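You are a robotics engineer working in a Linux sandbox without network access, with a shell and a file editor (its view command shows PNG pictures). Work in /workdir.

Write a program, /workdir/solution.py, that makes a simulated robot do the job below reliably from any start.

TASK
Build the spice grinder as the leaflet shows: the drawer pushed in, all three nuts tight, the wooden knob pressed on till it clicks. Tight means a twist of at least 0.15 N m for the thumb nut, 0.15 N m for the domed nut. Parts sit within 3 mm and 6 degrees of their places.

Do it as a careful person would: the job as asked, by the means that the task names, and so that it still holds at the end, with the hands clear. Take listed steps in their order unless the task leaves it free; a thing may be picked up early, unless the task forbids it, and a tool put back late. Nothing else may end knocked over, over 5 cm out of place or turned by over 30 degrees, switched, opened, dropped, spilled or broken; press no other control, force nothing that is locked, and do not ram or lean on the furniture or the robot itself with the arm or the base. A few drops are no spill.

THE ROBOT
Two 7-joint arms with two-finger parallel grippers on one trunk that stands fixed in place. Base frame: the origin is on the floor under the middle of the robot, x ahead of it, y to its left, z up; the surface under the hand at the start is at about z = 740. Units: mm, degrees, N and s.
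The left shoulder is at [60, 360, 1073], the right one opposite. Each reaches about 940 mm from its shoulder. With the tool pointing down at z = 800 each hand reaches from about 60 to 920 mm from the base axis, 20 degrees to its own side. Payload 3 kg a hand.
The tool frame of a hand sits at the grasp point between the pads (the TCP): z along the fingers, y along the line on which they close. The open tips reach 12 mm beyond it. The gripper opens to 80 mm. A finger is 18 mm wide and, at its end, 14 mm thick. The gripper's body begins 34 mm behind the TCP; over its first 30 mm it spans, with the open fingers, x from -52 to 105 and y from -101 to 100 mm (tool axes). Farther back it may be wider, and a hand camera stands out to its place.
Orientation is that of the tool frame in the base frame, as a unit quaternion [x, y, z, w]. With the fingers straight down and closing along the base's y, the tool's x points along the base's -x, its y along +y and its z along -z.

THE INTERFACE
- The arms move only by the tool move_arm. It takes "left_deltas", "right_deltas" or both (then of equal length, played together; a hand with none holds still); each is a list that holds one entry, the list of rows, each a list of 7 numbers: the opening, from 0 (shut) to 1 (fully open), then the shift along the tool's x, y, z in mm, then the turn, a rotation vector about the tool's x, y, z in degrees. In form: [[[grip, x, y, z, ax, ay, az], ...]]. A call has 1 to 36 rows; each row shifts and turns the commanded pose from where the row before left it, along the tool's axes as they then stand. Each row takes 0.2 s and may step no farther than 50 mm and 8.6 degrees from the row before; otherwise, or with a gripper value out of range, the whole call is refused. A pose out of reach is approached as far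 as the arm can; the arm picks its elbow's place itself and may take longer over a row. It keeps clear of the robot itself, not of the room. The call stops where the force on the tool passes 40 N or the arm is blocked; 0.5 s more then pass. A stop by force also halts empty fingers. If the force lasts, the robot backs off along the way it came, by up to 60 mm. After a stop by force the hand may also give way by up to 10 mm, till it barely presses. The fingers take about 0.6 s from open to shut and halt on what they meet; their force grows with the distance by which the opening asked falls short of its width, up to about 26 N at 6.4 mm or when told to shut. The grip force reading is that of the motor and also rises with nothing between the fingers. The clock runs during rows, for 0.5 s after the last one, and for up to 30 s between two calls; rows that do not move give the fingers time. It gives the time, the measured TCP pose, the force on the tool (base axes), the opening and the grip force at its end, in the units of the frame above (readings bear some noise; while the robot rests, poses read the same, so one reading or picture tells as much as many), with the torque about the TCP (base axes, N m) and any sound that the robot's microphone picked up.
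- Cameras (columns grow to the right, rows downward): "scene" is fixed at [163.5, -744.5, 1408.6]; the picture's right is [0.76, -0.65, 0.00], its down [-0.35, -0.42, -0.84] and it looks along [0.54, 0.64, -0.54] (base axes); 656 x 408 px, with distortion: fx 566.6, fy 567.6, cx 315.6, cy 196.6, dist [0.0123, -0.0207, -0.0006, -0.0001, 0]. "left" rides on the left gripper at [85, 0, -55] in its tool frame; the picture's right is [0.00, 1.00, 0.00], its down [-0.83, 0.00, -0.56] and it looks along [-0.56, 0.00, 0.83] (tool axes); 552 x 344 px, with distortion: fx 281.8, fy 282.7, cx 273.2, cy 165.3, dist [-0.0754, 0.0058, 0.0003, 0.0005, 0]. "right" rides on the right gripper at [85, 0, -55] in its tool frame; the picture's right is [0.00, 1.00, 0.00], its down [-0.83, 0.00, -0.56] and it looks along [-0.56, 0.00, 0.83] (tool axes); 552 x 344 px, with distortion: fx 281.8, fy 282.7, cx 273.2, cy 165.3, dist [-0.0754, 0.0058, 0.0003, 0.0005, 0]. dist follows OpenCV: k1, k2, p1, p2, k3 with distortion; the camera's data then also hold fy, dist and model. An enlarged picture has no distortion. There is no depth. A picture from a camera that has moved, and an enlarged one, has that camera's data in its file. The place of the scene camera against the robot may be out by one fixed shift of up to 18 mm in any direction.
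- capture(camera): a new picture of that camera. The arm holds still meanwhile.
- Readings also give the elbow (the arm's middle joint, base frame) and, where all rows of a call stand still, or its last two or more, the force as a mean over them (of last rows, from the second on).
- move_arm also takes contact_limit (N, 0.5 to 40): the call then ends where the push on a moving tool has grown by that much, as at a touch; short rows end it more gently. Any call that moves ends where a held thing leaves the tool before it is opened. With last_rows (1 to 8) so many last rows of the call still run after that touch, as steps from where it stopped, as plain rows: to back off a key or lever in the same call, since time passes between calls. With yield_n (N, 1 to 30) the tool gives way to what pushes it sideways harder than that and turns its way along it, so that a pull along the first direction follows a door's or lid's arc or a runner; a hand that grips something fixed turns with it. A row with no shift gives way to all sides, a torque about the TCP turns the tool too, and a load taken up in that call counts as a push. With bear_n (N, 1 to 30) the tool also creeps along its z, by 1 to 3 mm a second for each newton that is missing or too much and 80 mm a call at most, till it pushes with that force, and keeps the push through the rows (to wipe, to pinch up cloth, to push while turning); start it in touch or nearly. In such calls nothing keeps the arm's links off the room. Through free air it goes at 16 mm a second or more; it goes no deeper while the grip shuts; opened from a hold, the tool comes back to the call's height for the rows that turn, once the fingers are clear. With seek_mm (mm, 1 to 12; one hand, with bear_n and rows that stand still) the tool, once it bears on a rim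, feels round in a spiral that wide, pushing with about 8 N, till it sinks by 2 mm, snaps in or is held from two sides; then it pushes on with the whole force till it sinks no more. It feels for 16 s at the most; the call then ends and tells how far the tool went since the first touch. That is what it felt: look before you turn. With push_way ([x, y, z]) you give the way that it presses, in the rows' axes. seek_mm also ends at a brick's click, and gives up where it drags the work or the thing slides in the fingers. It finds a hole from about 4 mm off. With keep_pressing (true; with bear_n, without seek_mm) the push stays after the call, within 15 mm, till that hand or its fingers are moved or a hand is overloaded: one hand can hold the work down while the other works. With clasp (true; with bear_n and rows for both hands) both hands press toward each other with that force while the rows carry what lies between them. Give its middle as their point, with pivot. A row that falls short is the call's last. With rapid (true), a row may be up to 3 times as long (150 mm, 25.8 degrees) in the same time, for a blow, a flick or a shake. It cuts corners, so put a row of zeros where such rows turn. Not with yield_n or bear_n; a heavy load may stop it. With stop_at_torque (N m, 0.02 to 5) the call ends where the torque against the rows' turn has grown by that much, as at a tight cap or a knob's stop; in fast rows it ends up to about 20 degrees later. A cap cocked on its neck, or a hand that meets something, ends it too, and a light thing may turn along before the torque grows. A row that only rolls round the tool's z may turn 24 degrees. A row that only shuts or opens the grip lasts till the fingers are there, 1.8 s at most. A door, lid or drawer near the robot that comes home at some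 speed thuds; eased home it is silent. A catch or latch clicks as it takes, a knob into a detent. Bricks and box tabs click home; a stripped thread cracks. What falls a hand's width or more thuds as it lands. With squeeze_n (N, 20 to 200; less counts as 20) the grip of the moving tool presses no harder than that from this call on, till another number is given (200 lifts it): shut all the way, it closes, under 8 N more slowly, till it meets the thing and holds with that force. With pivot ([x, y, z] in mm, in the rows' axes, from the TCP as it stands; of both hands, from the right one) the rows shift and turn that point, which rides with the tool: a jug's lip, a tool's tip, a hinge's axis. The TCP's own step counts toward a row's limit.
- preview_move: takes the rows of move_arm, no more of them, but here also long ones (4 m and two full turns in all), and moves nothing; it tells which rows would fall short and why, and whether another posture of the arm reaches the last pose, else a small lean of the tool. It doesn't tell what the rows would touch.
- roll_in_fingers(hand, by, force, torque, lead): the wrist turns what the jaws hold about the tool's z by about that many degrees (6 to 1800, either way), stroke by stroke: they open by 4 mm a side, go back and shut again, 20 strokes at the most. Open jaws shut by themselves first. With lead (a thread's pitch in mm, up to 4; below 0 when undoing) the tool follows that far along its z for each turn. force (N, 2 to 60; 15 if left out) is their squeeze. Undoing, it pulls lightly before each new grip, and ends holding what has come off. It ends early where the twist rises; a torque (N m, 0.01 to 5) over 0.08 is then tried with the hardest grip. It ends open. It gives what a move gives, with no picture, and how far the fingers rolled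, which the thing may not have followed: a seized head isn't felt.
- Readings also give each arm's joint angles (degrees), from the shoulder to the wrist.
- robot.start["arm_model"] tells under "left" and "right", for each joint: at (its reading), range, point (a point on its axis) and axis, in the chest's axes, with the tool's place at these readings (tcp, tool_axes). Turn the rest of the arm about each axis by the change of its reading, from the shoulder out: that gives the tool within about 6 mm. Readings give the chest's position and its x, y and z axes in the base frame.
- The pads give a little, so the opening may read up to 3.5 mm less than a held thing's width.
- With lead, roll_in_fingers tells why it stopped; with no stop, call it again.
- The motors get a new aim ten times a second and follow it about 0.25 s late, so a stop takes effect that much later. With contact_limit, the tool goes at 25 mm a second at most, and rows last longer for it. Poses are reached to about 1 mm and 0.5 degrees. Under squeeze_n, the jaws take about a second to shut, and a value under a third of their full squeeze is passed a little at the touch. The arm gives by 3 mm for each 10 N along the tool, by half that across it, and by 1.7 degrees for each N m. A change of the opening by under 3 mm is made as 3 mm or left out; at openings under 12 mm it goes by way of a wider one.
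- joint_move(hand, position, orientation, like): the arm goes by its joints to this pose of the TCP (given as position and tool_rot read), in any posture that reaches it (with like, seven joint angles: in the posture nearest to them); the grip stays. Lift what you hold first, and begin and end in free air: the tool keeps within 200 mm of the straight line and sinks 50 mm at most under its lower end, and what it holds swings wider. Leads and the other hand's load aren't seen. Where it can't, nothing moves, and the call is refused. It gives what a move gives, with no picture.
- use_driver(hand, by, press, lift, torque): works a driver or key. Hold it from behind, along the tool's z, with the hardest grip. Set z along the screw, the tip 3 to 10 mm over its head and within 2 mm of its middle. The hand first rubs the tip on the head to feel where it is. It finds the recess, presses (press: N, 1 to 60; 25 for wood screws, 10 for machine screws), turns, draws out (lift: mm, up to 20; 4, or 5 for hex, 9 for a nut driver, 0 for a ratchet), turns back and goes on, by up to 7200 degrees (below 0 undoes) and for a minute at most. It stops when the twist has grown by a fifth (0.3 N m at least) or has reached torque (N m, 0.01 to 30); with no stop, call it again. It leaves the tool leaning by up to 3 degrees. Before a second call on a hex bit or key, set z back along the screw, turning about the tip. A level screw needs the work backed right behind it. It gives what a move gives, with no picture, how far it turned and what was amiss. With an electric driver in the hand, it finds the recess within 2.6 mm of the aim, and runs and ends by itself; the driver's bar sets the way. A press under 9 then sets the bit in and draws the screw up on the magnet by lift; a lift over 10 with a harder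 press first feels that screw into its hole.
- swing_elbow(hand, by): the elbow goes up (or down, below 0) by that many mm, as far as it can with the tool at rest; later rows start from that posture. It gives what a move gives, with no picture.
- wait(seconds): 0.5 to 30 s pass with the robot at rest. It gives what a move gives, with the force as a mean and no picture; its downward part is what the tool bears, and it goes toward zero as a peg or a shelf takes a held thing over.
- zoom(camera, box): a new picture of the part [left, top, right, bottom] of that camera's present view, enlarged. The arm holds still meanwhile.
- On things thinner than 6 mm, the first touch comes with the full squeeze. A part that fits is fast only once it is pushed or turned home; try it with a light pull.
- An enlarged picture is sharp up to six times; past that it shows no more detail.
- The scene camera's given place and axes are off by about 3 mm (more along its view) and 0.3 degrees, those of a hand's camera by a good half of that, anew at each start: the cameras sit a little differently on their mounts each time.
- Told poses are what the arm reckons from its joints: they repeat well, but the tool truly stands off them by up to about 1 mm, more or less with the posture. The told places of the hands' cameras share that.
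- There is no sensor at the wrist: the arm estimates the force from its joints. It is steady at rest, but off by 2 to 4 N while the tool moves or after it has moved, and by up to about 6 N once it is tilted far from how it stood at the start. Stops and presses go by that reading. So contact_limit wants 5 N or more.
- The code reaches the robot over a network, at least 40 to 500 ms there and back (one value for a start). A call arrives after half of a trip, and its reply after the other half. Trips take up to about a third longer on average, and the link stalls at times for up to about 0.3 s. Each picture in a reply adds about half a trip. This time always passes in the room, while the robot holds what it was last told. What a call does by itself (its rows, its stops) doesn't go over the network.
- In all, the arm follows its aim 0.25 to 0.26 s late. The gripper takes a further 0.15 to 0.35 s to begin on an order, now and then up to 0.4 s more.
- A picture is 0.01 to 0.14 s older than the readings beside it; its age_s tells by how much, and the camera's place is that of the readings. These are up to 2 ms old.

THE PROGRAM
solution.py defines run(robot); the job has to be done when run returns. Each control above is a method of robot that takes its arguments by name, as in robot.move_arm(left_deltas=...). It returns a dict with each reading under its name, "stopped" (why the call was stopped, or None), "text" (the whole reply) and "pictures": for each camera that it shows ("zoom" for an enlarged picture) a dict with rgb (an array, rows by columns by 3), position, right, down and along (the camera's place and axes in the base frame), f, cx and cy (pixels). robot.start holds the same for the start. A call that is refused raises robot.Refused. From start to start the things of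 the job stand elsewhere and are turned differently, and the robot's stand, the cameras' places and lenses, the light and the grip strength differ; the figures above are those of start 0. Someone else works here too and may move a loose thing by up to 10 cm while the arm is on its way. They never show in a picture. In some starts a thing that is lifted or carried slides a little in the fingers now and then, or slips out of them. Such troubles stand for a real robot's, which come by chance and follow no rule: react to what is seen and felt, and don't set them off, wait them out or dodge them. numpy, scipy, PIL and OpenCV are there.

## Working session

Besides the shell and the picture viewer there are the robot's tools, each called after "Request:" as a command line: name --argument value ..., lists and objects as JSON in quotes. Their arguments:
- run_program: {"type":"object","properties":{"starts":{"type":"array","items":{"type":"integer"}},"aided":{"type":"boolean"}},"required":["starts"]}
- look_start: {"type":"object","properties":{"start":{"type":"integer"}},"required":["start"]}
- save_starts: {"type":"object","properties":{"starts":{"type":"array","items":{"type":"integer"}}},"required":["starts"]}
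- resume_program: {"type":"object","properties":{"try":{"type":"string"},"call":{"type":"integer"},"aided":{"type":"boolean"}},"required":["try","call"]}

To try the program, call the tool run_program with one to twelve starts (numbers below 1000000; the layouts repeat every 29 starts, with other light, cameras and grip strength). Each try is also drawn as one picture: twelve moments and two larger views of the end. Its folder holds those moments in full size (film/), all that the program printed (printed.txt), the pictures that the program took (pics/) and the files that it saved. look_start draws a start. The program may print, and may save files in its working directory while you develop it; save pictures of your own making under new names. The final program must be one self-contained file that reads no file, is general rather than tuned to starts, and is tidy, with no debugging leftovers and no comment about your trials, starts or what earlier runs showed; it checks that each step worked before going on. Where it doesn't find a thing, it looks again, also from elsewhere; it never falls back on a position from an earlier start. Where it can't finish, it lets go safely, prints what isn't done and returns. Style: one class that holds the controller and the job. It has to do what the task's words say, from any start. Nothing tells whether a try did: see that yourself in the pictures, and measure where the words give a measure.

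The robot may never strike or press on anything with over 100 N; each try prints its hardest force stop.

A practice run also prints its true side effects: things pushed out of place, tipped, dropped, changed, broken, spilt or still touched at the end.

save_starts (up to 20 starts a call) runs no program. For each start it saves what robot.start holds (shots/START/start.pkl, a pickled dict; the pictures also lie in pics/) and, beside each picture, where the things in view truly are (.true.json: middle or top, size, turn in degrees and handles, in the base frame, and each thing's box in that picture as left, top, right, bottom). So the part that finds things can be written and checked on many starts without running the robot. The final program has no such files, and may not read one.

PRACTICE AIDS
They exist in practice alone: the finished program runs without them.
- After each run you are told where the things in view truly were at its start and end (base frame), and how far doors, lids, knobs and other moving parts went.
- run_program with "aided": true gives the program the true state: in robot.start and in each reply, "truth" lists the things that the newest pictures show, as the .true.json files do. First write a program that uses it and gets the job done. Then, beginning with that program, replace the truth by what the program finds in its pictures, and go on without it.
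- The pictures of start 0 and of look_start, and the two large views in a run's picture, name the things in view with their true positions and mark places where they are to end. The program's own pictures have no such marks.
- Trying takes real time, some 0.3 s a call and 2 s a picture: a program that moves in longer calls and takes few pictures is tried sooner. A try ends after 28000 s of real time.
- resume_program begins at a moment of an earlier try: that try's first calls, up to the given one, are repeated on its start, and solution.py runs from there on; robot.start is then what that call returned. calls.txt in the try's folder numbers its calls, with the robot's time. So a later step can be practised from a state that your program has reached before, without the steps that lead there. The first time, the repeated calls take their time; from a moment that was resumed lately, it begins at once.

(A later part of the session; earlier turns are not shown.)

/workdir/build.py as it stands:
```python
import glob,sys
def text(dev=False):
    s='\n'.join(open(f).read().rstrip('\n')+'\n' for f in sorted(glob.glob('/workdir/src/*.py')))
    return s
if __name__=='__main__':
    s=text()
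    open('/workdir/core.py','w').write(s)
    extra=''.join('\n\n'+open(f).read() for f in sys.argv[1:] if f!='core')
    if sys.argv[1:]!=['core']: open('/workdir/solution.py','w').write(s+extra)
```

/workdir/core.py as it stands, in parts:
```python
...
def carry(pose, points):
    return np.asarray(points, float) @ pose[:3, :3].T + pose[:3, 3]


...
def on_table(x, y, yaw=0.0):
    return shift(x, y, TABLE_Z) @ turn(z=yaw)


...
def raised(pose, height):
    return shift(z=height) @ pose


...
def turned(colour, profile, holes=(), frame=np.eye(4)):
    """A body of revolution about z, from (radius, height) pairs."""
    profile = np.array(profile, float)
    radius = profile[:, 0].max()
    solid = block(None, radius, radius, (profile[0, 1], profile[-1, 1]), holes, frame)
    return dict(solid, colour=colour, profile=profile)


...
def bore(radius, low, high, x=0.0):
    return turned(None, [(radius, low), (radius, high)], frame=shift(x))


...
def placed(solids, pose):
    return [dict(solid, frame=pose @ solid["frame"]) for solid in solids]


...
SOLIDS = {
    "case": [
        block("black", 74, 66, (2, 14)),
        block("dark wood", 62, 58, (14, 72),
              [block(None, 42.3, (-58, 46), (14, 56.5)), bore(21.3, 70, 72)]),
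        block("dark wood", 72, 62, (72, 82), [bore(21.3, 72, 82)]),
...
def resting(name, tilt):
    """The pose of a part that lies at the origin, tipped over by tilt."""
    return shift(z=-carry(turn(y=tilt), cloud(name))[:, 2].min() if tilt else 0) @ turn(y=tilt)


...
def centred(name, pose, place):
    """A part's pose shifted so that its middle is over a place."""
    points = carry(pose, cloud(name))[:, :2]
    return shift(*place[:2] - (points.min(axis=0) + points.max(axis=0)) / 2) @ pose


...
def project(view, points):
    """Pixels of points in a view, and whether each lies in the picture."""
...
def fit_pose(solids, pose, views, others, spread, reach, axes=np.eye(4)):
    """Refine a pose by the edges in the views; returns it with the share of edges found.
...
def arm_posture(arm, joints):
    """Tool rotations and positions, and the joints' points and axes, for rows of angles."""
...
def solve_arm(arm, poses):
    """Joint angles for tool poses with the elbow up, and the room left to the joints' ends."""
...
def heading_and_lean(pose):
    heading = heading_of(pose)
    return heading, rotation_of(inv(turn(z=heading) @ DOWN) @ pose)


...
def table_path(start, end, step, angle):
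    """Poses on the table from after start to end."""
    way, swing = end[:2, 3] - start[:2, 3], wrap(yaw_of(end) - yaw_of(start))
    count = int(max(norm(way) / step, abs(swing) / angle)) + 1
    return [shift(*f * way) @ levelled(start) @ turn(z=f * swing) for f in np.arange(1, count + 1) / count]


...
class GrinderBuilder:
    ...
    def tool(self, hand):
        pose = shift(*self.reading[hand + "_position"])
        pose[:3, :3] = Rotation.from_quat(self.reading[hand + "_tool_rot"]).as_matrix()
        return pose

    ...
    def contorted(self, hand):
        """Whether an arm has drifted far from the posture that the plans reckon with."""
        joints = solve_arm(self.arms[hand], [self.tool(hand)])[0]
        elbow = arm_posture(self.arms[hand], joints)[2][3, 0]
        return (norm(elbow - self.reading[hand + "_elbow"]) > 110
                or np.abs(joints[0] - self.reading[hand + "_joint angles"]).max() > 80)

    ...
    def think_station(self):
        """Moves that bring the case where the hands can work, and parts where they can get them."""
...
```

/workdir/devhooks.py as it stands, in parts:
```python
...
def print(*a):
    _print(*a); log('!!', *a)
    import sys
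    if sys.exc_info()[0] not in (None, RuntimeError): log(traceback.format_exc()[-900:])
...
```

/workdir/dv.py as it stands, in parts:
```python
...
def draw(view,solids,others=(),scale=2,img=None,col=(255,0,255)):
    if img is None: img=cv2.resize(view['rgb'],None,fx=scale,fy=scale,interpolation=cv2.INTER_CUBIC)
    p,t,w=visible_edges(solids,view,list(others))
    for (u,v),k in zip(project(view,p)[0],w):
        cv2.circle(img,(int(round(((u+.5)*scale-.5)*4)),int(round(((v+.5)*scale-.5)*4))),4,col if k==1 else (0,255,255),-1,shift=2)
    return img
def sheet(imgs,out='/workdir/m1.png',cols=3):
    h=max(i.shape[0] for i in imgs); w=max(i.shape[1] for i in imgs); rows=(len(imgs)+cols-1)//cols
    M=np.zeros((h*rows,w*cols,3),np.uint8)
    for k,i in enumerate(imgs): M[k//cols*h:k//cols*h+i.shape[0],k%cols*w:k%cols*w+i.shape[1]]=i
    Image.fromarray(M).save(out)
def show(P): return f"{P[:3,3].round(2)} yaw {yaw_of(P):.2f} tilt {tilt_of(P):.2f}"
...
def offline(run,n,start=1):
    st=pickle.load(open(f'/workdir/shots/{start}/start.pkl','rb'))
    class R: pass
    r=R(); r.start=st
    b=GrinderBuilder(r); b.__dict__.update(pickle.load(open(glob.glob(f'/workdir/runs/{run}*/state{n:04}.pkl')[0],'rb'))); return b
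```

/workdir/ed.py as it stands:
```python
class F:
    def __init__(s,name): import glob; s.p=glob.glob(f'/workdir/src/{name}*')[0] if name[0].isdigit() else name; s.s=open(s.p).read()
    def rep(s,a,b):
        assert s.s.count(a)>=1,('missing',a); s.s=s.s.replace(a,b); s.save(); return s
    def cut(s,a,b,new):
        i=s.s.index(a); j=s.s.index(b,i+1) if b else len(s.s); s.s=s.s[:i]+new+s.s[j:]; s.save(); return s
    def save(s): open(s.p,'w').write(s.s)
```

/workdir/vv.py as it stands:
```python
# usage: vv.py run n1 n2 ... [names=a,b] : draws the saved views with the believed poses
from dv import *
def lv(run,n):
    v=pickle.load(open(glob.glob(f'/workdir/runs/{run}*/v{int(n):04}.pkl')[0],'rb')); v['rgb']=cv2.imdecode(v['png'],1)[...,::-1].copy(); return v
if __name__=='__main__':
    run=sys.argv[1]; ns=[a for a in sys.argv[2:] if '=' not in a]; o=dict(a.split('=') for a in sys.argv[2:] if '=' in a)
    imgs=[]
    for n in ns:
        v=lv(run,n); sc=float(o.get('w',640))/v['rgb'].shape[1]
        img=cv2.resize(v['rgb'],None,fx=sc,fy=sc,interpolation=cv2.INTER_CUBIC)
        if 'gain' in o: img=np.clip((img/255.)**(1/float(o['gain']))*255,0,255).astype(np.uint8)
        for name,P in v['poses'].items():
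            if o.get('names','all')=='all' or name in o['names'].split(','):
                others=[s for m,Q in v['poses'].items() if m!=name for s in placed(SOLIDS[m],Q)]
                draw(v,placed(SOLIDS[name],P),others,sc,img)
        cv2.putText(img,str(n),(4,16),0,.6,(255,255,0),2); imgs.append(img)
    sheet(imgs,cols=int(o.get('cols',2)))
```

```bash
cd /workdir && python vv.py 043_start4 66 70 80 82 names=shaft w=600; grep -n "domed" runs/043_start3/log.txt | cut -c1-240
```

```text
2: survey {'leafle': (972.0, -308.0, -90), 'case': (745.0, -96.0, -15), 'drawer': (528.0, 95.0, 97), 'hopper': (491.0, 254.0, 0), 'bridge': (747.0, -311.0, 86), 'rest': (719.0, -308.0, 86), 'crank': (525.0, 4.0, -170), 'ring': (818.0, 57.0,
13: survey {'leafle': (971.0, -310.0, -88), 'case': (713.0, -36.0, -110), 'drawer': (528.0, 95.0, 97), 'hopper': (491.0, 254.0, 0), 'bridge': (747.0, -310.0, 86), 'rest': (719.0, -308.0, 86), 'crank': (526.0, 4.0, -170), 'ring': (818.0, 57.
33: survey {'leafle': (972.0, -316.0, -90), 'case': (702.0, -39.0, -161), 'drawer': (528.0, 95.0, 97), 'hopper': (490.0, 254.0, 0), 'bridge': (746.0, -310.0, 86), 'rest': (719.0, -308.0, 86), 'crank': (525.0, 4.0, -170), 'ring': (818.0, 58.
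45: pick domed nut right at [ 693. -220.  758.] heading -105 lean [ 0. 50. -0.]
46:  see #119 domed nut: OK q0.83 c0.51 [ 691.62 -219.17  739.78] y0.00 t0.06 moved(tool) [ 0.09 -1.16  0.44] [0.01 0.06 0.01] true-err [ 0.62 -0.18  0.18] yaw 96.0 tilt 0
52:  see #151 domed nut: OK q0.46 c0.40 [ 726.81 -383.97  754.06] y-167.15 t90.12 moved(tool) [-0.54  0.75 -1.05] [-0.1  -0.    6.18] true-err [ 0.64 -1.06  2.04] yaw -80.0 tilt 84
53:  see #151 domed nut: OK q0.47 c0.40 [ 726.79 -384.21  754.05] y-167.47 t86.87 moved(tool) [-0.2  -0.13 -1.02] [3.16 0.78 0.52] true-err [ 0.62 -1.21  2.56] yaw -80.0 tilt 84
54: survey {'leafle': (971.0, -316.0, -90), 'case': (702.0, -39.0, -161), 'drawer': (528.0, 96.0, 97), 'hopper': (491.0, 255.0, 0), 'bridge': (747.0, -311.0, 87), 'rest': (719.0, -309.0, 86), 'crank': (526.0, 4.0, -170), 'ring': (818.0, 57.
56:RESULT toppled domed nut seen [ 726.79 -384.21  752.73] y-167.47 t86.87 true [717.0, -385.0, 752.0] tilt 84
57:== right domed nut (call 153, 305 s, real 196)
58: pick domed nut right at [ 718. -386.  757.] heading 42 lean [-0.  0.  0.]
59:  see #157 domed nut: OK q0.67 c0.48 [ 725.99 -383.68  752.72] y-167.55 t86.74 moved(tool) [0.23 0.93 0.01] [-0.06  0.11  0.09] true-err [-0.18 -0.67  1.26] yaw -80.0 tilt 84
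63:  see #167 domed nut: OK q0.83 c0.60 [ 670.11 -439.38  771.04] y-178.87 t84.58 moved(tool) [-0.8   0.15  0.07] [-0.05  2.73 -0.1 ] true-err [-0.25 -0.37 -0.07] yaw -92.0 tilt 85
65:  see #175 domed nut: OK q0.40 c0.46 [ 652.58 -440.6   754.31] y0.40 t90.62 moved(tool) [  7.79 -14.85  -1.3 ] [  1.16  -0.4  179.6 ] true-err [ 0.98 -0.53  2.21] yaw -93.0 tilt 84
66:  see #175 domed nut: OK q0.42 c0.46 [ 652.59 -440.6   754.66] y0.43 t92.18 moved(tool) [-0.01  0.   -1.51] [ 1.36  0.77 -0.03] true-err [ 0.98 -0.53  2.3 ] yaw -93.0 tilt 84
67: pick domed nut right at [ 662. -441.  757.] heading -180 lean [-0. -0. -0.]
68:  see #179 domed nut: OK q0.69 c0.46 [ 651.38 -440.08  752.93] y-0.37 t92.16 moved(tool) [-1.21 -0.52  0.59] [0.   0.02 0.8 ] true-err [-0.23 -0.14  0.58] yaw -93.0 tilt 84
72:  see #185 domed nut: OK q0.73 c0.66 [ 607.54 -419.78  763.52] y-179.85 t51.12 moved(tool) [-0.26  0.14  0.98] [ 0.01 -0.96 -0.12] true-err [ 0.22  0.21 -1.58] yaw 104.0 tilt 127
74:  see #193 domed nut: FAIL q0.21 c0.39 [ 606.79 -416.74  759.11] y-61.81 t168.11 moved(tool) [  3.1    1.03 -13.77] [-122.3    69.36  -61.17] true-err [-6.29  0.56  0.91] yaw 110.0 tilt 180
75:  see #211 domed nut: OK q0.54 c0.48 [ 613.78 -419.36  740.49] y-0.01 t0.07 moved(tool) [ 1.86  0.01 18.74] [-131.82  115.64   16.11] true-err [-0.23 -0.35  0.89] yaw 110.0 tilt 180
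76:  see #211 domed nut: OK q0.52 c0.48 [ 613.77 -419.07  740.77] y-0.00 t1.28 moved(tool) [ 0.26  0.12 -0.76] [-0.78  1.02 -0.02] true-err [-0.26 -0.28  1.16] yaw 110.0 tilt 180
77: survey {'leafle': (971.0, -310.0, -88), 'case': (702.0, -39.0, -161), 'drawer': (527.0, 96.0, 97), 'hopper': (491.0, 254.0, 0), 'bridge': (746.0, -310.0, 87), 'rest': (720.0, -308.0, 86), 'crank': (526.0, 4.0, -170), 'ring': (818.0, 57.
78:RESULT righted domed nut True 58 calls [614.0, -419.0, 749.0] tilt 180Traceback (most recent call last):
  File "/workdir/vv.py", line 9, in <module>
    v=lv(run,n); sc=float(o.get('w',640))/v['rgb'].shape[1]
  File "/workdir/vv.py", line 4, in lv
    v=pickle.load(open(glob.glob(f'/workdir/runs/{run}*/v{int(n):04}.pkl')[0],'rb')); v['rgb']=cv2.imdecode(v['png'],1)[...,::-1].copy(); return v
                       ~~~~~~~~~~~~~~~~~~~~~~~~~~~~~~~~~~~~~~~~~~~~~~~~~~~^^^
IndexError: list index out of range
```

View /workdir/m1.png

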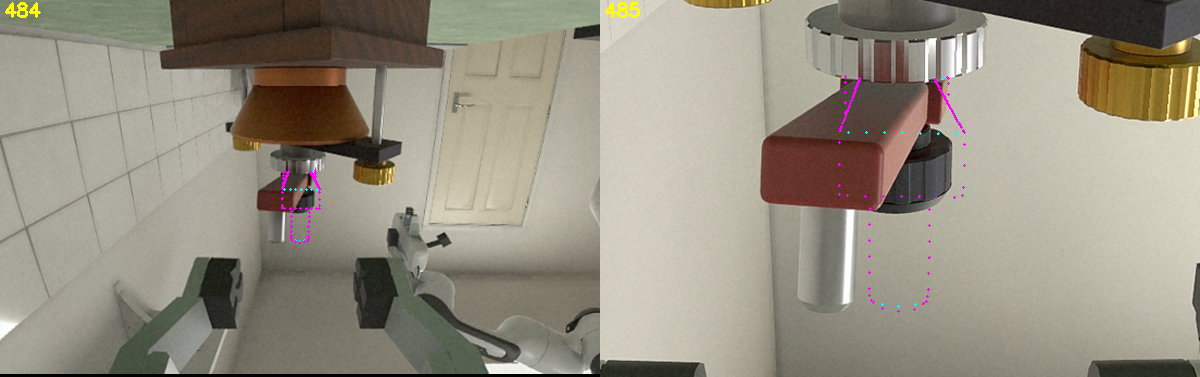

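```bash
cd /workdir && python vv.py 043_start4 70 73 80 82 names=shaft w=600; cp m1.png m2.png; python vv.py 043_start3 149 151 173 175 191 193 209 211 names=none w=420 cols=4 gain=1.8
```

```text
(no output)
```

View /workdir/m2.png

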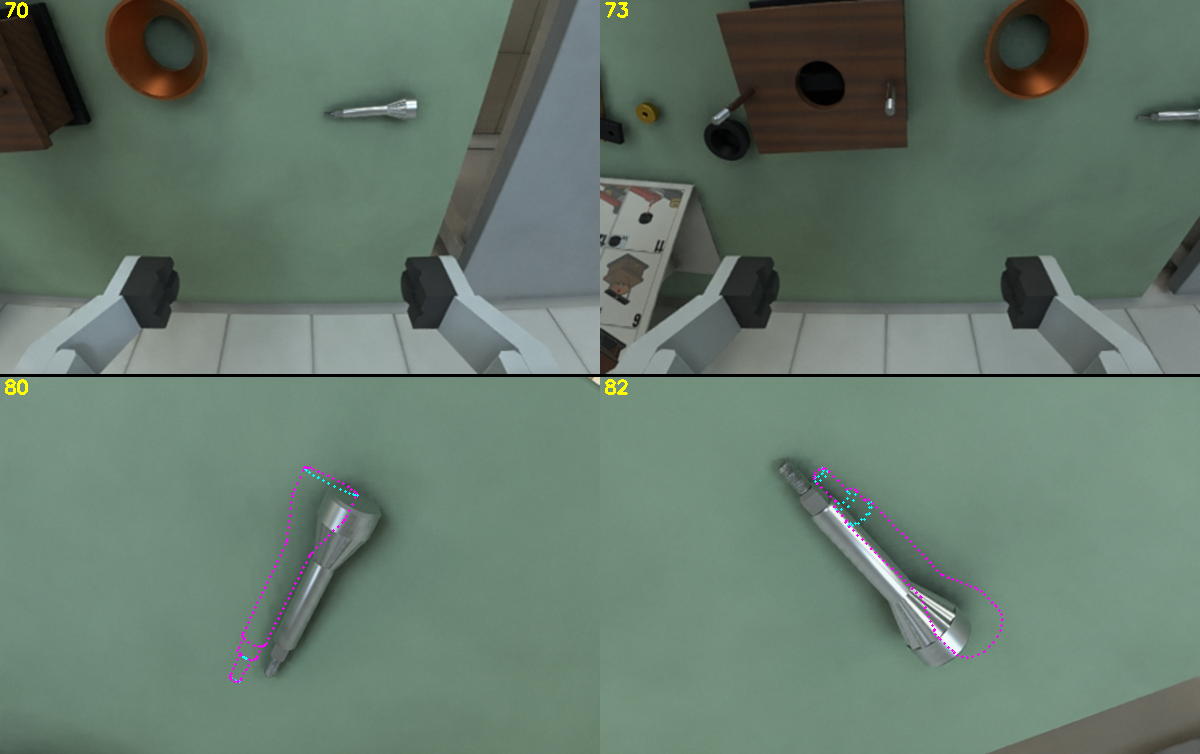

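View /workdir/m1.png

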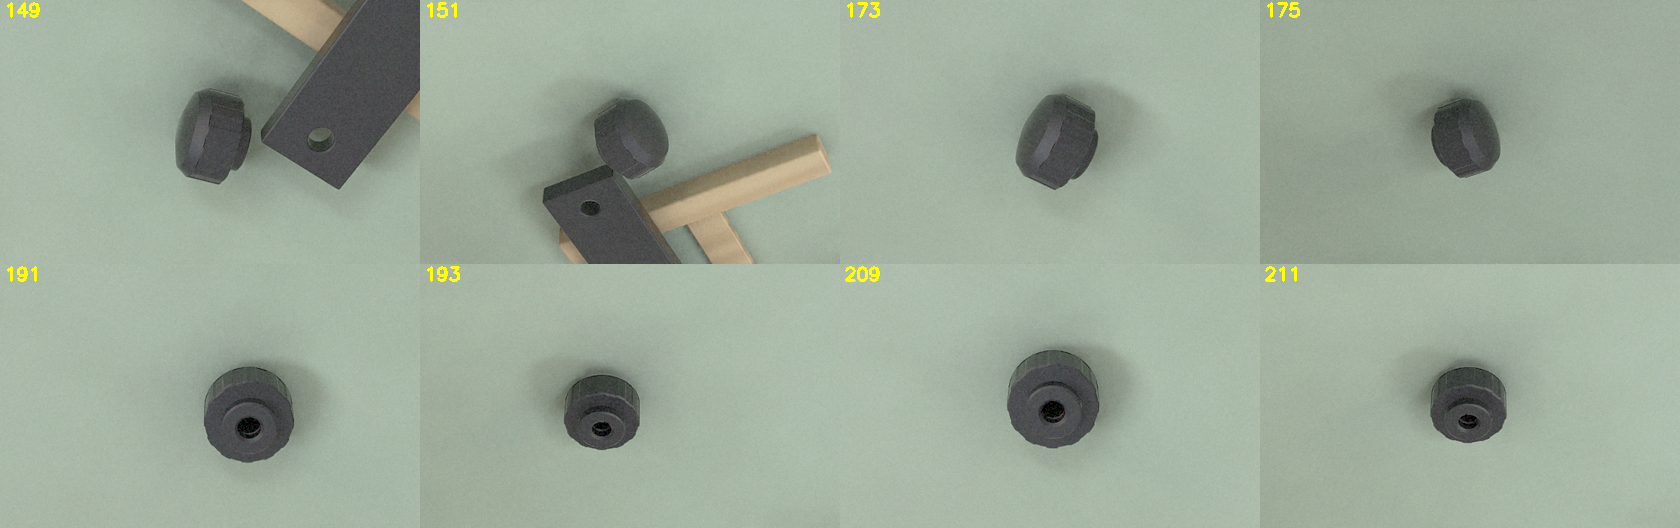

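```bash
cd /workdir && cat > t36.py <<'EOF'
from dv import *
for n in (92,95):
    b=offline('043_start1',n,1); T=b.tool('left'); print(T[:3,3],heading_and_lean(T),b.reading['left_joint angles'],b.reading['left_elbow'])
    j,r=solve_arm(b.arms['left'],[T,raised(T,60),raised(T,130)]); print(j,r,arm_posture(b.arms['left'],j)[2][3],b.contorted('left'))
print(b.arms['left']['range'].T)
EOF
python t36.py; tail -8 runs/043_start1/calls.txt | cut -c1-200
```

```text
[704.1 423.9 834. ] (np.float64(-135.24660772807707), array([ -0.  , -50.03,  -0.  ])) [-29.2, 75.9, 37.7, 42.3, -6.5, 108.9, -138.7] [365.9, 473.0, 1087.0]
[[ -15.37   70.82    3.15   42.23   22.21  110.41 -148.93]
 [ -15.56   65.06    3.05   44.09   23.05  114.04 -147.32]
 [ -15.78   61.94    2.98   39.83   24.63  120.84 -144.1 ]] [6.23 8.09 3.83] [[ 375.18  441.89 1098.99]
 [ 370.78  441.92 1131.54]
 [ 366.91  442.24 1148.94]] False
[709.1 430.2 964.3] (np.float64(-134.94465676909914), array([ -0.05, -49.54,  -0.  ])) [-25.3, 72.7, 39.1, 26.9, -3.9, 124.5, -134.2] [372.1, 449.9, 1105.9]
[[ -16.22   65.8     3.36   36.     24.69  123.39 -142.76]
 [ -16.81   65.97    4.61   36.     26.54  131.29 -137.86]
 [ -17.44   69.29    6.54   36.     32.12  143.68 -127.87]] [-1. -1. -1.] [[ 370.63  445.29 1127.38]
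 [ 370.36  446.77 1126.54]
 [ 372.57  448.29 1108.06]] False
[[-164.  -99. -164.    6. -164.  -33. -209.]
 [ 164.   99.  164.  174.  164.  179.  119.]]
89 190.3 s move_arm
90 193.7 s move_arm
91 194.9 s move_arm
92 196.3 s move_arm
93 197.5 s move_arm
94 198.4 s move_arm
95 199.9 s move_arm
96 200.7 s move_arm
```

```bash
cd /workdir && grep -h -B6 -A3 "passed its limit" runs/04[13]*/log.txt runs/039*/log.txt | cut -c1-200; ls runs/043_start3 | grep -v "pkl"; python - <<'EOF'
from dv import *
b=offline('043_start3',26,3); print(b.reading['right_joint angles'], b.reading['right_elbow'])
b=offline('043_start3',13,3); m=b.think_station(); 
for name,hand,way,goal in m: print(name,hand,show(goal))
b=offline('043_start3',13,3)
name,hand,way,goal=m[0]
path=[p@way['taken'] for p in table_path(b.loose['case'],goal,12,10)]
print(solve_arm(b.arms[hand],path))
EOF
```

```text
== tighten first (call 272, 699 s, real 483)
  see #274 case: OK q0.68 c0.56 [641.83  -0.64 739.2 ] y-146.77 t0.08 moved(tool) [ 0.22 -0.39  0.37] [ 0.12 -0.01 -0.2 ] true-err [-0.14  0.45 -0.3 ] yaw -147.0 tilt 0
  see #275 first thumb nut: OK q0.79 c0.81 [590.97 -33.6  873.54] y48.23 t0.16 moved(tool) [ 0.34 -0.22 -0.39] [-0.24 -0.09  0.  ] true-err [-1.03  0.42  0.54] yaw -132.0 tilt 0
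  sighted first thumb nut True [ 60.74  -0.18 134.28] y-165.00 t0.09
   #277 707s r {'contact_limit': 10} p[591.2, -32.5, 890.3] F[-0.4, 1.5, 2.6] gap 34.9  
   #280 736s r {'by': 1800, 'force': 15, 'torque': 0.2, 'lead': 1.0} p[591.8, -33.1, 889.9] F[0.0, 2.7, 1.5] gap 36.8 the twist at the wrist rose to the torque asked for fingers rolled: 104.0 | stroke
   #305 767s r {} p[592.6, -32.1, 892.4] F[-4.5, 1.6, 3.7] gap 21.3 stopped in row 2 (right hand): the force on the tool passed its limit at 41 N (the reading 
  wring True 36.8/-0.14 21.6/-0.17 21.6/0.18 21.6/-0.01 21.6/-0.09 21.6/0.06 21.6/0.16 21.6/0.17 21.6/0.13 21.6/0.26 21.6/0.3 21.6/0.13 36.5/-0.12 36.5/-0.16 21.4/-0.05 21.6/0.37 21.6/0.52 22.3/0.42 2
  see #309 case: OK q0.72 c0.56 [641.58  -0.47 739.04] y-147.19 t0.03 moved(tool) [-0.03  0.31  0.16] [-0.02 -0.04  0.41] true-err [-0.39 -0.43 -0.46] yaw -147.0 tilt 0
  see #310 first thumb nut: OK q0.81 c0.78 [590.44 -33.2  872.62] y47.81 t0.13 moved(tool) [ 0.06  0.01 -1.55] [-0.2  -0.07  0.  ] true-err [-1.55 -0.21  0.62] yaw -2.0 tilt 0
--
== case (call 13, 13 s, real 48)
 pick case right at [ 734. -136.  823.] heading 165 lean [ 0. -0.  0.]
  see #18 case: OK q0.77 c0.46 [743.19 -95.01 740.69] y-15.06 t0.15 moved(tool) [-1.9  -0.81 -0.69] [ 0.09 -0.12  0.14] true-err [ 0.31 -0.16  1.19] yaw -15.0 tilt 0
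   #20 52s r {'contact_limit': 10} p[732.1, -134.3, 823.0] F[-0.1, 0.1, 1.1] gap 52.1  
  gap 43.0
 slide [700. -20. 740.] y-150.00 t0.00
   #23 64s r {} p[674.5, -13.8, 825.2] F[0.6, -1.8, 1.5] gap 45.5 stopped in row 8 (right hand): the force on the tool passed its limit at 40 N (the reading 
  see #26 case: OK q0.79 c0.60 [711.14 -35.55 740.34] y-110.30 t0.24 moved(tool) [-1.32 -1.79  1.89] [  0.29  -0.34 -10.91] true-err [-0.16 -0.59  0.84] yaw -110.0 tilt 0
!! case: the case was held up on its way
== RECOVER (call 26, 67 s, real 71)
--
  gap 51.3
  see #109 case: OK q0.77 c0.65 [704.02  63.03 739.34] y-146.64 t0.15 moved(tool) [0.79 0.34 0.3 ] [-0.12  0.26 -0.02] true-err [-0.78  0.04 -0.16] yaw -147.0 tilt 0
  see #110 ring: OK q0.72 c0.66 [706.29  62.23 898.83] y18.52 t0.65 moved(tool) [-0.49  0.09 -1.03] [ 0.11 -0.38  0.  ] true-err [ 0.18  0.29 -0.42] yaw 163.0 tilt 0
  see #116 case: OK q0.83 c0.65 [704.27  62.91 740.21] y-146.74 t0.23 moved(tool) [-0.26 -0.07 -0.88] [ 0.15 -0.02  0.11] true-err [-0.53  0.11  0.71] yaw -147.0 tilt 0
  see #117 ring: OK q0.64 c0.64 [703.45  63.23 830.14] y18.41 t0.20 moved(tool) [ 0.27  0.02 -0.21] [-0.    0.11  0.  ] true-err [ 0.49  0.23 -0.11] yaw 163.0 tilt 0
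   #120 232s l {'contact_limit': 6} p[704.3, 63.1, 835.0] F[-0.4, -0.5, 2.6] gap 51.3  
   #121 233s l {} p[704.0, 63.4, 834.9] F[-0.6, -1.0, 0.3] gap 55.5 stopped in row 1 (left hand): the force on the tool passed its limit at 40 N (the readings 
  see #123 case: OK q0.79 c0.67 [704.16  62.85 740.14] y-146.66 t0.23 moved(tool) [ 0.09 -0.08  0.08] [ 0.02 -0.04 -0.08] true-err [-0.68  0.09  0.63] yaw -147.0 tilt 0
  see #124 ring: OK q0.71 c0.65 [704.55  62.93 810.01] y18.34 t0.16 moved(tool) [-0.26 -0.1   0.62] [-0.13 -0.21 -0.  ] true-err [ 0.53 -0.05 -0.24] yaw 162.0 tilt 0
  sighted ring True [-0.11  0.25 69.88] y165.00 t0.25
--
  see #892 case: OK q0.73 c0.49 [638.55  77.59 739.55] y-160.64 t0.14 moved(tool) [-0.12 -0.64  0.22] [-0.14 -0.14 -0.05] true-err [ 0.62 -0.57  0.05] yaw -161.0 tilt 0
  see #893 domed nut: OK q0.79 c0.61 [639.65  78.46 900.91] y94.38 t1.37 moved(tool) [-0.79  0.34 -1.39] [ 0.23 -0.15  0.03] true-err [-0.31 -0.76  0.31] yaw -26.0 tilt 0
  sighted domed nut True [ -1.3   -0.84 161.36] y-104.97 t1.23
!! tighten domed: the domed nut is not tight
== RECOVER (call 893, 2041 s, real 1501)
   #895 2044s l {} p[649.9, 126.3, 895.6] F[-4.7, 3.5, -1.9] gap 28.8  left hand out of reach, approached as far as the arm can: row 1 (row 1: the arm is stretched; short by 10.0 mm and 0.0 degrees)
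   #896 2046s l {} p[650.3, 127.2, 980.4] F[-5.1, 3.0, -1.8] gap 80.1 stopped in row 4 (right hand): the force on the tool passed its limit at 40 N (the reading 
!! tighten domed: the left hand was stopped on its way
== RECOVER (call 896, 2046 s, real 1503)
   #897 2048s l {} p[640.4, 136.5, 1009.0] F[-6.0, 4.5, -2.1] gap 80.1 stopped in row 4 (right hand): the force on the tool passed its limit at 40 N (the reading 
!! tighten domed: the left hand was stopped on its way
== RECOVER (call 897, 2048 s, real 1504)
 survey {'leafle': (1027.0, -299.0, -95), 'case': (639.0, 78.0, -161), 'rest': (781.0, -181.0, 90), 'knob': (611.0, -107.0, 43)}
--
   #924 2103s r {} p[646.7, 29.4, 899.6] F[-1.8, -0.7, 0.4] gap 39.9  right hand out of reach, approached as far as the arm can: row 1 (row 1: joint 5 at its end (1 is at the shoulder); short by 9.0 m
  see #927 case: OK q0.85 c0.50 [638.67  78.76 739.72] y-160.71 t0.06 moved(tool) [ 0.06  0.21 -0.28] [ 0.13 -0.01 -0.25] true-err [0.66 0.84 0.22] yaw -161.0 tilt 0
  see #928 domed nut: OK q0.79 c0.60 [639.64  80.4  901.04] y94.31 t0.53 moved(tool) [0.2  0.13 0.04] [ 0.06 -0.64  0.01] true-err [0.64 0.31 0.44] yaw -25.0 tilt 1
  sighted domed nut True [ -1.42  -1.05 161.32] y-104.98 t0.59
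   #931 2116s l {'contact_limit': 10} p[639.2, 80.0, 917.8] F[-2.2, 1.0, -2.6] gap 36.3  
   #936 2137s l {'by': 1800, 'force': 15, 'torque': 0.2, 'lead': 1.0} p[641.5, 80.4, 920.7] F[1.3, 0.6, -1.2] gap 40.2 the twist at the wrist rose to the torque asked for fingers rolled: 85.0 | stroke
   #949 2156s l {} p[644.1, 81.5, 920.9] F[-0.2, -1.6, -3.0] gap 24.6 stopped in row 2 (right hand): the force on the tool passed its limit at 50 N (the reading 
  wring False 40.2/0.21 24.9/0.12 24.9/0.26 24.9/0.16 24.9/0.11 24.9/0.08 24.9/0.08 24.9/0.17 24.9/0.33 24.9/1.59 24.9/2.98 24.6/0.36 40.8/0.15 40.8/0.08 25.2/0.09 25.2/0.1 25.2/0.06 25.2/0.14 25.2/0.
   #991 2242s l {'by': 1800, 'force': 15, 'torque': 0.2, 'lead': 1.0} p[658.7, 72.7, 919.7] F[0.3, 1.3, -2.7] gap 0.0 the grip shut on nothing fingers rolled: 21.0 | strokes: 1
  wring False 0.0/0.08 0.0/0.09 0.0/0.13 0.0/0.2 0.0/0.19 0.0/0.01 0.0/0.1 0.0/0.13 0.0/0.05 0.0/0.07 0.0/0.18 0.0/0.07 0.0/0.07 0.0/0.04 0.0/0.05 0.0/0.07 0.0/0.15 0.0/0.23 0.0/0.14 0.0/0.18 0.0/-0.0
--
  sighted crank True [  0.31  -0.12 151.  ] y0.69 t1.40
  see #536 case: OK q0.74 c0.52 [704.93  20.2  739.42] y-141.01 t0.17 moved(tool) [ 0.26 -0.14  0.12] [0.03 0.07 0.15] true-err [-0.2  -0.62 -0.08] yaw -141.0 tilt 0
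  see #537 crank: OK q0.62 c0.77 [705.24  20.75 890.23] y-140.75 t1.77 moved(tool) [-0.31  0.88  0.18] [-0.37  0.05  0.43] true-err [-1.14 -2.29 -1.63] yaw -142.0 tilt 0
  sighted crank True [ -0.55   0.22 150.81] y0.26 t1.77
== knob (call 537, 1326 s, real 1064)
 pick knob right at [511. -62. 759.] heading -174 lean [ -0. -20.  -0.]
   #541 1342s r {} p[527.0, -59.9, 881.9] F[-0.3, -0.5, 0.8] gap 46.2 stopped in row 5 (right hand): the force on the tool passed its limit at 40 N (the reading 
!! knob: the hand met something over the knob
== RECOVER (call 541, 1342 s, real 1071)
 survey {'leafle': (995.0, -308.0, -93), 'case': (705.0, 21.0, -141), 'rest': (758.0, -146.0, 74), 'knob': (484.0, -64.0, 5)}
== RECOVERED (call 556, 1362 s, real 1084)
 pick knob right at [511. -62. 759.] heading -175 lean [ -0. -20.   0.]
   #560 1379s r {} p[528.6, -59.4, 879.4] F[-2.1, -1.1, 6.8] gap 45.9 stopped in row 5 (right hand): the force on the tool passed its limit at 40 N (the reading 
!! knob: the hand met something over the knob
== RECOVER (call 560, 1379 s, real 1091)
 survey {'leafle': (995.0, -309.0, -93), 'case': (705.0, 21.0, -141), 'rest': (757.0, -147.0, 74), 'knob': (484.0, -65.0, 7)}
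== RECOVERED (call 575, 1399 s, real 1105)
 pick knob right at [511. -62. 759.] heading -173 lean [ -0. -20.  -0.]
   #579 1416s r {} p[527.5, -61.3, 892.3] F[0.1, -1.8, 1.5] gap 45.9 stopped in row 4 (right hand): the force on the tool passed its limit at 60 N (the reading 
!! knob: the hand met something over the knob
== RECOVER (call 579, 1416 s, real 1111)
 survey {'leafle': (995.0, -310.0, -93), 'case': (705.0, 22.0, -141), 'rest': (758.0, -146.0, 74), 'knob': (484.0, -64.0, 7)}
== RECOVERED (call 594, 1435 s, real 1121)
 pick knob right at [511. -61. 759.] heading -173 lean [ -0. -20.  -0.]
   #598 1452s r {} p[526.4, -59.0, 897.4] F[-2.0, -2.2, 4.2] gap 45.9 stopped in row 4 (right hand): the force on the tool passed its limit at 40 N (the reading 
!! knob: the hand met something over the knob
== RECOVER (call 598, 1452 s, real 1128)
 survey {'leafle': (995.0, -312.0, -92), 'case': (705.0, 22.0, -141), 'rest': (758.0, -146.0, 74), 'knob': (484.0, -65.0, 7)}
== RECOVERED (call 613, 1472 s, real 1141)
 pick knob right at [511. -61. 759.] heading -173 lean [ -0. -20.  -0.]
   #617 1488s r {} p[527.4, -58.9, 897.6] F[-1.6, -2.3, 3.9] gap 45.9 stopped in row 4 (right hand): the force on the tool passed its limit at 40 N (the reading 
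!! knob: the hand met something over the knob
== RECOVER (call 617, 1488 s, real 1147)
 survey {'leafle': (994.0, -315.0, -93), 'case': (705.0, 22.0, -141), 'rest': (758.0, -146.0, 74), 'knob': (484.0, -64.0, 6)}
== RECOVERED (call 632, 1509 s, real 1160)
 pick knob right at [511. -61. 759.] heading -174 lean [ -0. -20.  -0.]
   #636 1526s r {} p[526.8, -59.1, 896.6] F[-1.2, -4.0, 2.9] gap 45.9 stopped in row 4 (right hand): the force on the tool passed its limit at 40 N (the reading 
!! knob: the hand met something over the knob
== RECOVER (call 636, 1526 s, real 1167)
 survey {'leafle': (994.0, -315.0, -93), 'case': (705.0, 21.0, -141), 'rest': (758.0, -146.0, 74), 'knob': (484.0, -65.0, 7)}
== RECOVERED (call 651, 1547 s, real 1180)
 pick knob right at [511. -61. 759.] heading -173 lean [ -0. -20.   0.]
   #655 1564s r {} p[526.8, -60.1, 896.5] F[-1.2, -2.4, 5.3] gap 45.9 stopped in row 4 (right hand): the force on the tool passed its limit at 40 N (the reading 
!! knob: the hand met something over the knob
== RECOVER (call 655, 1564 s, real 1187)
 survey {'leafle': (994.0, -316.0, -93), 'case': (705.0, 21.0, -141), 'rest': (757.0, -147.0, 74), 'knob': (484.0, -65.0, 7)}
== RECOVERED (call 670, 1583 s, real 1201)
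 pick knob right at [511. -61. 759.] heading -173 lean [ -0. -20.  -0.]
   #674 1600s r {} p[527.0, -59.4, 896.2] F[-1.8, -3.0, 5.3] gap 45.9 stopped in row 4 (right hand): the force on the tool passed its limit at 40 N (the reading 
!! knob: the hand met something over the knob
AUDIT drawe [0.2, 0.3, -1.0] t0 y0; ring [-1.4, -0.1, -0.5] t0; shaft [0.0, 0.0, 0.5] t2; hoppe [-0.6, -0.8, 0.0] t0; bridg [0.0, 0.0, 0.0] t0; colla [0.6, 0.8, 0.5] t0; crank [0.7, 1.1, -0.5] t2 y2; 
--
== tighten first (call 259, 699 s, real 519)
  see #261 case: OK q0.62 c0.48 [576.81  61.32 740.05] y-105.13 t0.29 moved(tool) [ 0.38  0.22 -0.29] [-0.24 -0.05  0.08] true-err [-0.17 -0.05  0.54] yaw -105.0 tilt 0
  see #262 first thumb nut: OK q0.78 c0.77 [560.98   2.78 873.53] y74.87 t0.27 moved(tool) [ 0.16 -0.1  -0.31] [-0.   -0.12  0.  ] true-err [-1.04 -0.24  0.53] yaw 67.0 tilt 0
  sighted first thumb nut True [ 59.99  -0.2  133.78] y-180.00 t0.26
   #264 707s r {'contact_limit': 10} p[561.7, 3.3, 889.3] F[-0.4, 0.6, 2.1] gap 34.6  
   #266 725s r {'by': 1800, 'force': 15, 'torque': 0.2, 'lead': 1.0} p[561.5, 3.0, 890.7] F[-0.9, -0.1, -0.7] gap 36.9 the twist at the wrist rose to the torque asked for fingers rolled: 62.0 | stroke
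   #290 759s r {} p[562.4, 1.1, 892.9] F[1.2, -1.4, 2.1] gap 21.4 stopped in row 2 (right hand): the force on the tool passed its limit at 44 N (the reading 
  wring True 36.9/0.01 21.4/0.03 21.4/0.02 21.4/0.09 21.4/0.09 21.4/0.08 21.6/0.12 21.6/0.11 21.6/0.04 21.6/0.11 21.6/0.15 21.6/0.12 36.6/-0.04 36.6/-0.01 21.4/0.0 21.4/0.28 21.4/0.07 21.4/0.12 21.4/0
  see #308 case: OK q0.68 c0.44 [575.75  62.61 740.02] y-107.29 t0.25 moved(tool) [0.96 1.37 0.03] [ 0.06 -0.09  2.16] true-err [0.64 0.31 0.52] yaw -107.0 tilt 0
  see #309 first thumb nut: OK q0.79 c0.79 [557.48   4.91 872.69] y72.71 t0.35 moved(tool) [ 0.05  0.07 -0.93] [ 0.11 -0.04  0.  ] true-err [ 0.43 -0.09  0.69] yaw -160.0 tilt 0
--
   #498 1092s l {} p[547.2, 187.3, 898.4] F[1.2, 4.9, -0.6] gap 40.0  left hand out of reach, approached as far as the arm can: row 1 (row 1: joint 5 at its end (1 is at the shoulder); short by 9.0 mm
   #499 1093s l {} p[547.1, 187.3, 898.4] F[1.1, 4.9, -0.6] gap 40.0  left hand out of reach, approached as far as the arm can: row 1 (row 1: joint 5 at its end (1 is at the shoulder); short by 9.0 mm
  see #502 case: OK q0.52 c0.46 [556.87 125.53 740.21] y-40.22 t0.16 moved(tool) [ 1.77 -2.18 -0.63] [-0.41  0.11 -0.74] true-err [-0.92 -1.46  0.71] yaw -41.0 tilt 0
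  see #503 domed nut: OK q0.76 c0.61 [558.18 125.43 905.07] y94.78 t0.41 moved(tool) [-0.83 -0.16  1.13] [-0.39 -0.28  0.  ] true-err [ 0.16 -0.63 -0.53] yaw 165.0 tilt 1
  sighted domed nut True [  0.71   0.46 164.87] y135.00 t0.48
   #507 1106s r {'contact_limit': 10} p[557.4, 126.2, 922.0] F[1.3, -0.9, 0.7] gap 36.1  
   #510 1118s r {'by': 1800, 'force': 15, 'torque': 0.2, 'lead': 1.0} p[548.4, 125.1, 924.2] F[-0.7, -1.0, 1.2] gap 38.5 the force on the tool passed its limit at 48 N (the readings are from after the
  wring False 38.5/0.03 24.2/-0.03 24.2/-0.06 24.2/-0.1 24.2/-0.07 24.2/-0.14 24.2/-0.05 24.2/0.07 23.9/0.19 23.9/-0.03 23.9/0.03 23.9/0.12 38.0/-0.08 39.0/-0.15 0.0/-0.07 0.0/-0.13 0.0/-0.11 0.0/-0.1
   #564 1250s r {'by': 1800, 'force': 15, 'torque': 0.2, 'lead': 1.0} p[554.6, 126.9, 922.2] F[-0.9, -1.3, -0.3] gap 58.5  fingers rolled: 265.0 | strokes: 6
   #565 1284s r {'by': 1800, 'force': 15, 'torque': 0.2, 'lead': 1.0} p[552.8, 127.0, 924.0] F[-0.4, -3.6, 0.9] gap 39.5 the twist at the wrist rose to the torque asked for fingers rolled: 146.0 | str
calls.txt
film
film.png
log.txt
pics
printed.txt
solution.py
[25.7, 41.0, 4.5, 88.6, -3.6, 50.8, -27.1] [299.9, -237.1, 1258.0]
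case right [700. -20. 740.] yaw -150.00 tilt 0.00
(array([[  18.1 ,   45.11,    1.32,   88.85,   -1.3 ,   46.04, -135.47],
       [  18.95,   44.17,    1.39,   90.59,   -1.36,   45.25, -124.84],
       [  19.88,   43.44,    1.46,   91.94,   -1.43,   44.62, -114.15],
       [  20.85,   42.91,    1.54,   92.91,   -1.5 ,   44.19, -103.4 ],
       [  21.86,   42.61,    1.62,   93.46,   -1.58,   43.93,  -92.62],
       [  22.88,   42.53,    1.7 ,   93.61,   -1.66,   43.86,  -81.83],
       [  23.9 ,   42.67,    1.78,   93.36,   -1.73,   43.98,  -71.06],
       [  24.89,   43.03,    1.85,   92.71,   -1.81,   44.28,  -60.33],
       [  25.84,   43.58,    1.92,   91.69,   -1.88,   44.75,  -49.65],
       [  26.73,   44.32,    1.98,   90.32,   -1.94,   45.37,  -39.06],
       [  27.54,   45.23,    2.03,   88.65,   -2.  ,   46.13,  -28.56],
       [  28.27,   46.27,    2.08,   86.72,   -2.06,   47.02,  -18.15],
       [  28.92,   47.43,    2.12,   84.58,   -2.1 ,   48.  ,   -7.86],
       [  29.47,   48.68,    2.15,   82.28,   -2.14,   49.05,    2.32]]), array([52.85, 54.59, 55.56, 56.09, 56.39, 56.47, 56.33, 55.97, 55.42, 54.32, 52.65, 50.72, 48.58, 46.28]))
```

```bash
cd /workdir && python - <<'EOF'
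from ed import F
F('25').rep('"shaft": {0: 8, 84: 0}','"shaft": {0: 8, 96: 0}').rep('{0: 20, 42: 16, 90: 10, 168: 0}','{0: 20, 42: 16, 84: 14, 180: 0}')
F('20').rep('''    "domed nut": [turned("black", [(8, 0), (8, 4.5), (13, 4.5), (13, 14), (10.3, 17.3), (4, 18.8)])],''','''    "domed nut": [
        turned("black", [(8, 0), (8, 4.5), (13, 4.5), (13, 14), (10.3, 17.3), (4, 18.8)], [bore(3.2, 0, 14)]),
    ],''')
EOF
cat > t37.py <<'EOF'
from vv import *
imgs=[]
for n,tilt,yaw in ((149,84,-167),(151,84,-167),(157,84,-167),(173,84,180),(175,84,180),(179,84,180),(191,180,0),(193,180,0)):
    v=lv('043_start3',n); T=v['truth']['domed nut'][0]
    g=centred('domed nut',on_table(0,0,yaw)@resting('domed nut',tilt),np.array(T['centre']))
    P,q=fit_pose(SOLIDS['domed nut'],g,[v],[],(2,2,.5,1,1,6),6); print(n,show(P),q,T['size'],T['centre'])
    img=np.clip((cv2.resize(v['rgb'],None,fx=2,fy=2,interpolation=cv2.INTER_CUBIC)/255.)**(1/2.0)*255,0,255).astype(np.uint8)
    draw(v,placed(SOLIDS['domed nut'],P),[],2,img); c=(project(v,carry(P,[(0,0,9)]))[0][0]*2).astype(int)
    imgs.append(img[max(c[1]-190,0):c[1]+190,c[0]-190:c[0]+190])
sheet(imgs,cols=4)
EOF
python t37.py
```

```text
149 [ 726.33 -384.67  752.23] yaw -168.29 tilt 83.74 0.6560148677351844 [26.0, 26.0, 19.0] [717.0, -385.0, 752.0]
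151 [ 727.38 -383.3   752.39] yaw -168.21 tilt 84.54 0.6899206620157413 [26.0, 26.0, 19.0] [717.0, -385.0, 752.0]
157 [ 726.11 -383.57  751.99] yaw -168.07 tilt 84.01 0.7787058927806111 [26.0, 26.0, 19.0] [717.0, -385.0, 752.0]
173 [ 671.   -441.15  752.18] yaw 179.48 tilt 84.31 0.6654042867039222 [26.0, 26.0, 19.0] [661.0, -440.0, 752.0]
175 [ 672.58 -439.66  752.24] yaw 178.86 tilt 84.84 0.6574237630320408 [26.0, 26.0, 19.0] [661.0, -440.0, 752.0]
179 [ 670.58 -440.27  751.82] yaw 179.23 tilt 83.48 0.7910546037457868 [26.0, 26.0, 19.0] [661.0, -440.0, 752.0]
191 [ 613.58 -419.85  758.53] yaw -108.10 tilt 179.57 0.6977620080361886 [26.0, 26.0, 19.0] [614.0, -419.0, 749.0]
193 [ 615.18 -417.21  758.69] yaw -62.66 tilt 179.81 0.7312115617716979 [26.0, 26.0, 19.0] [614.0, -419.0, 749.0]
```

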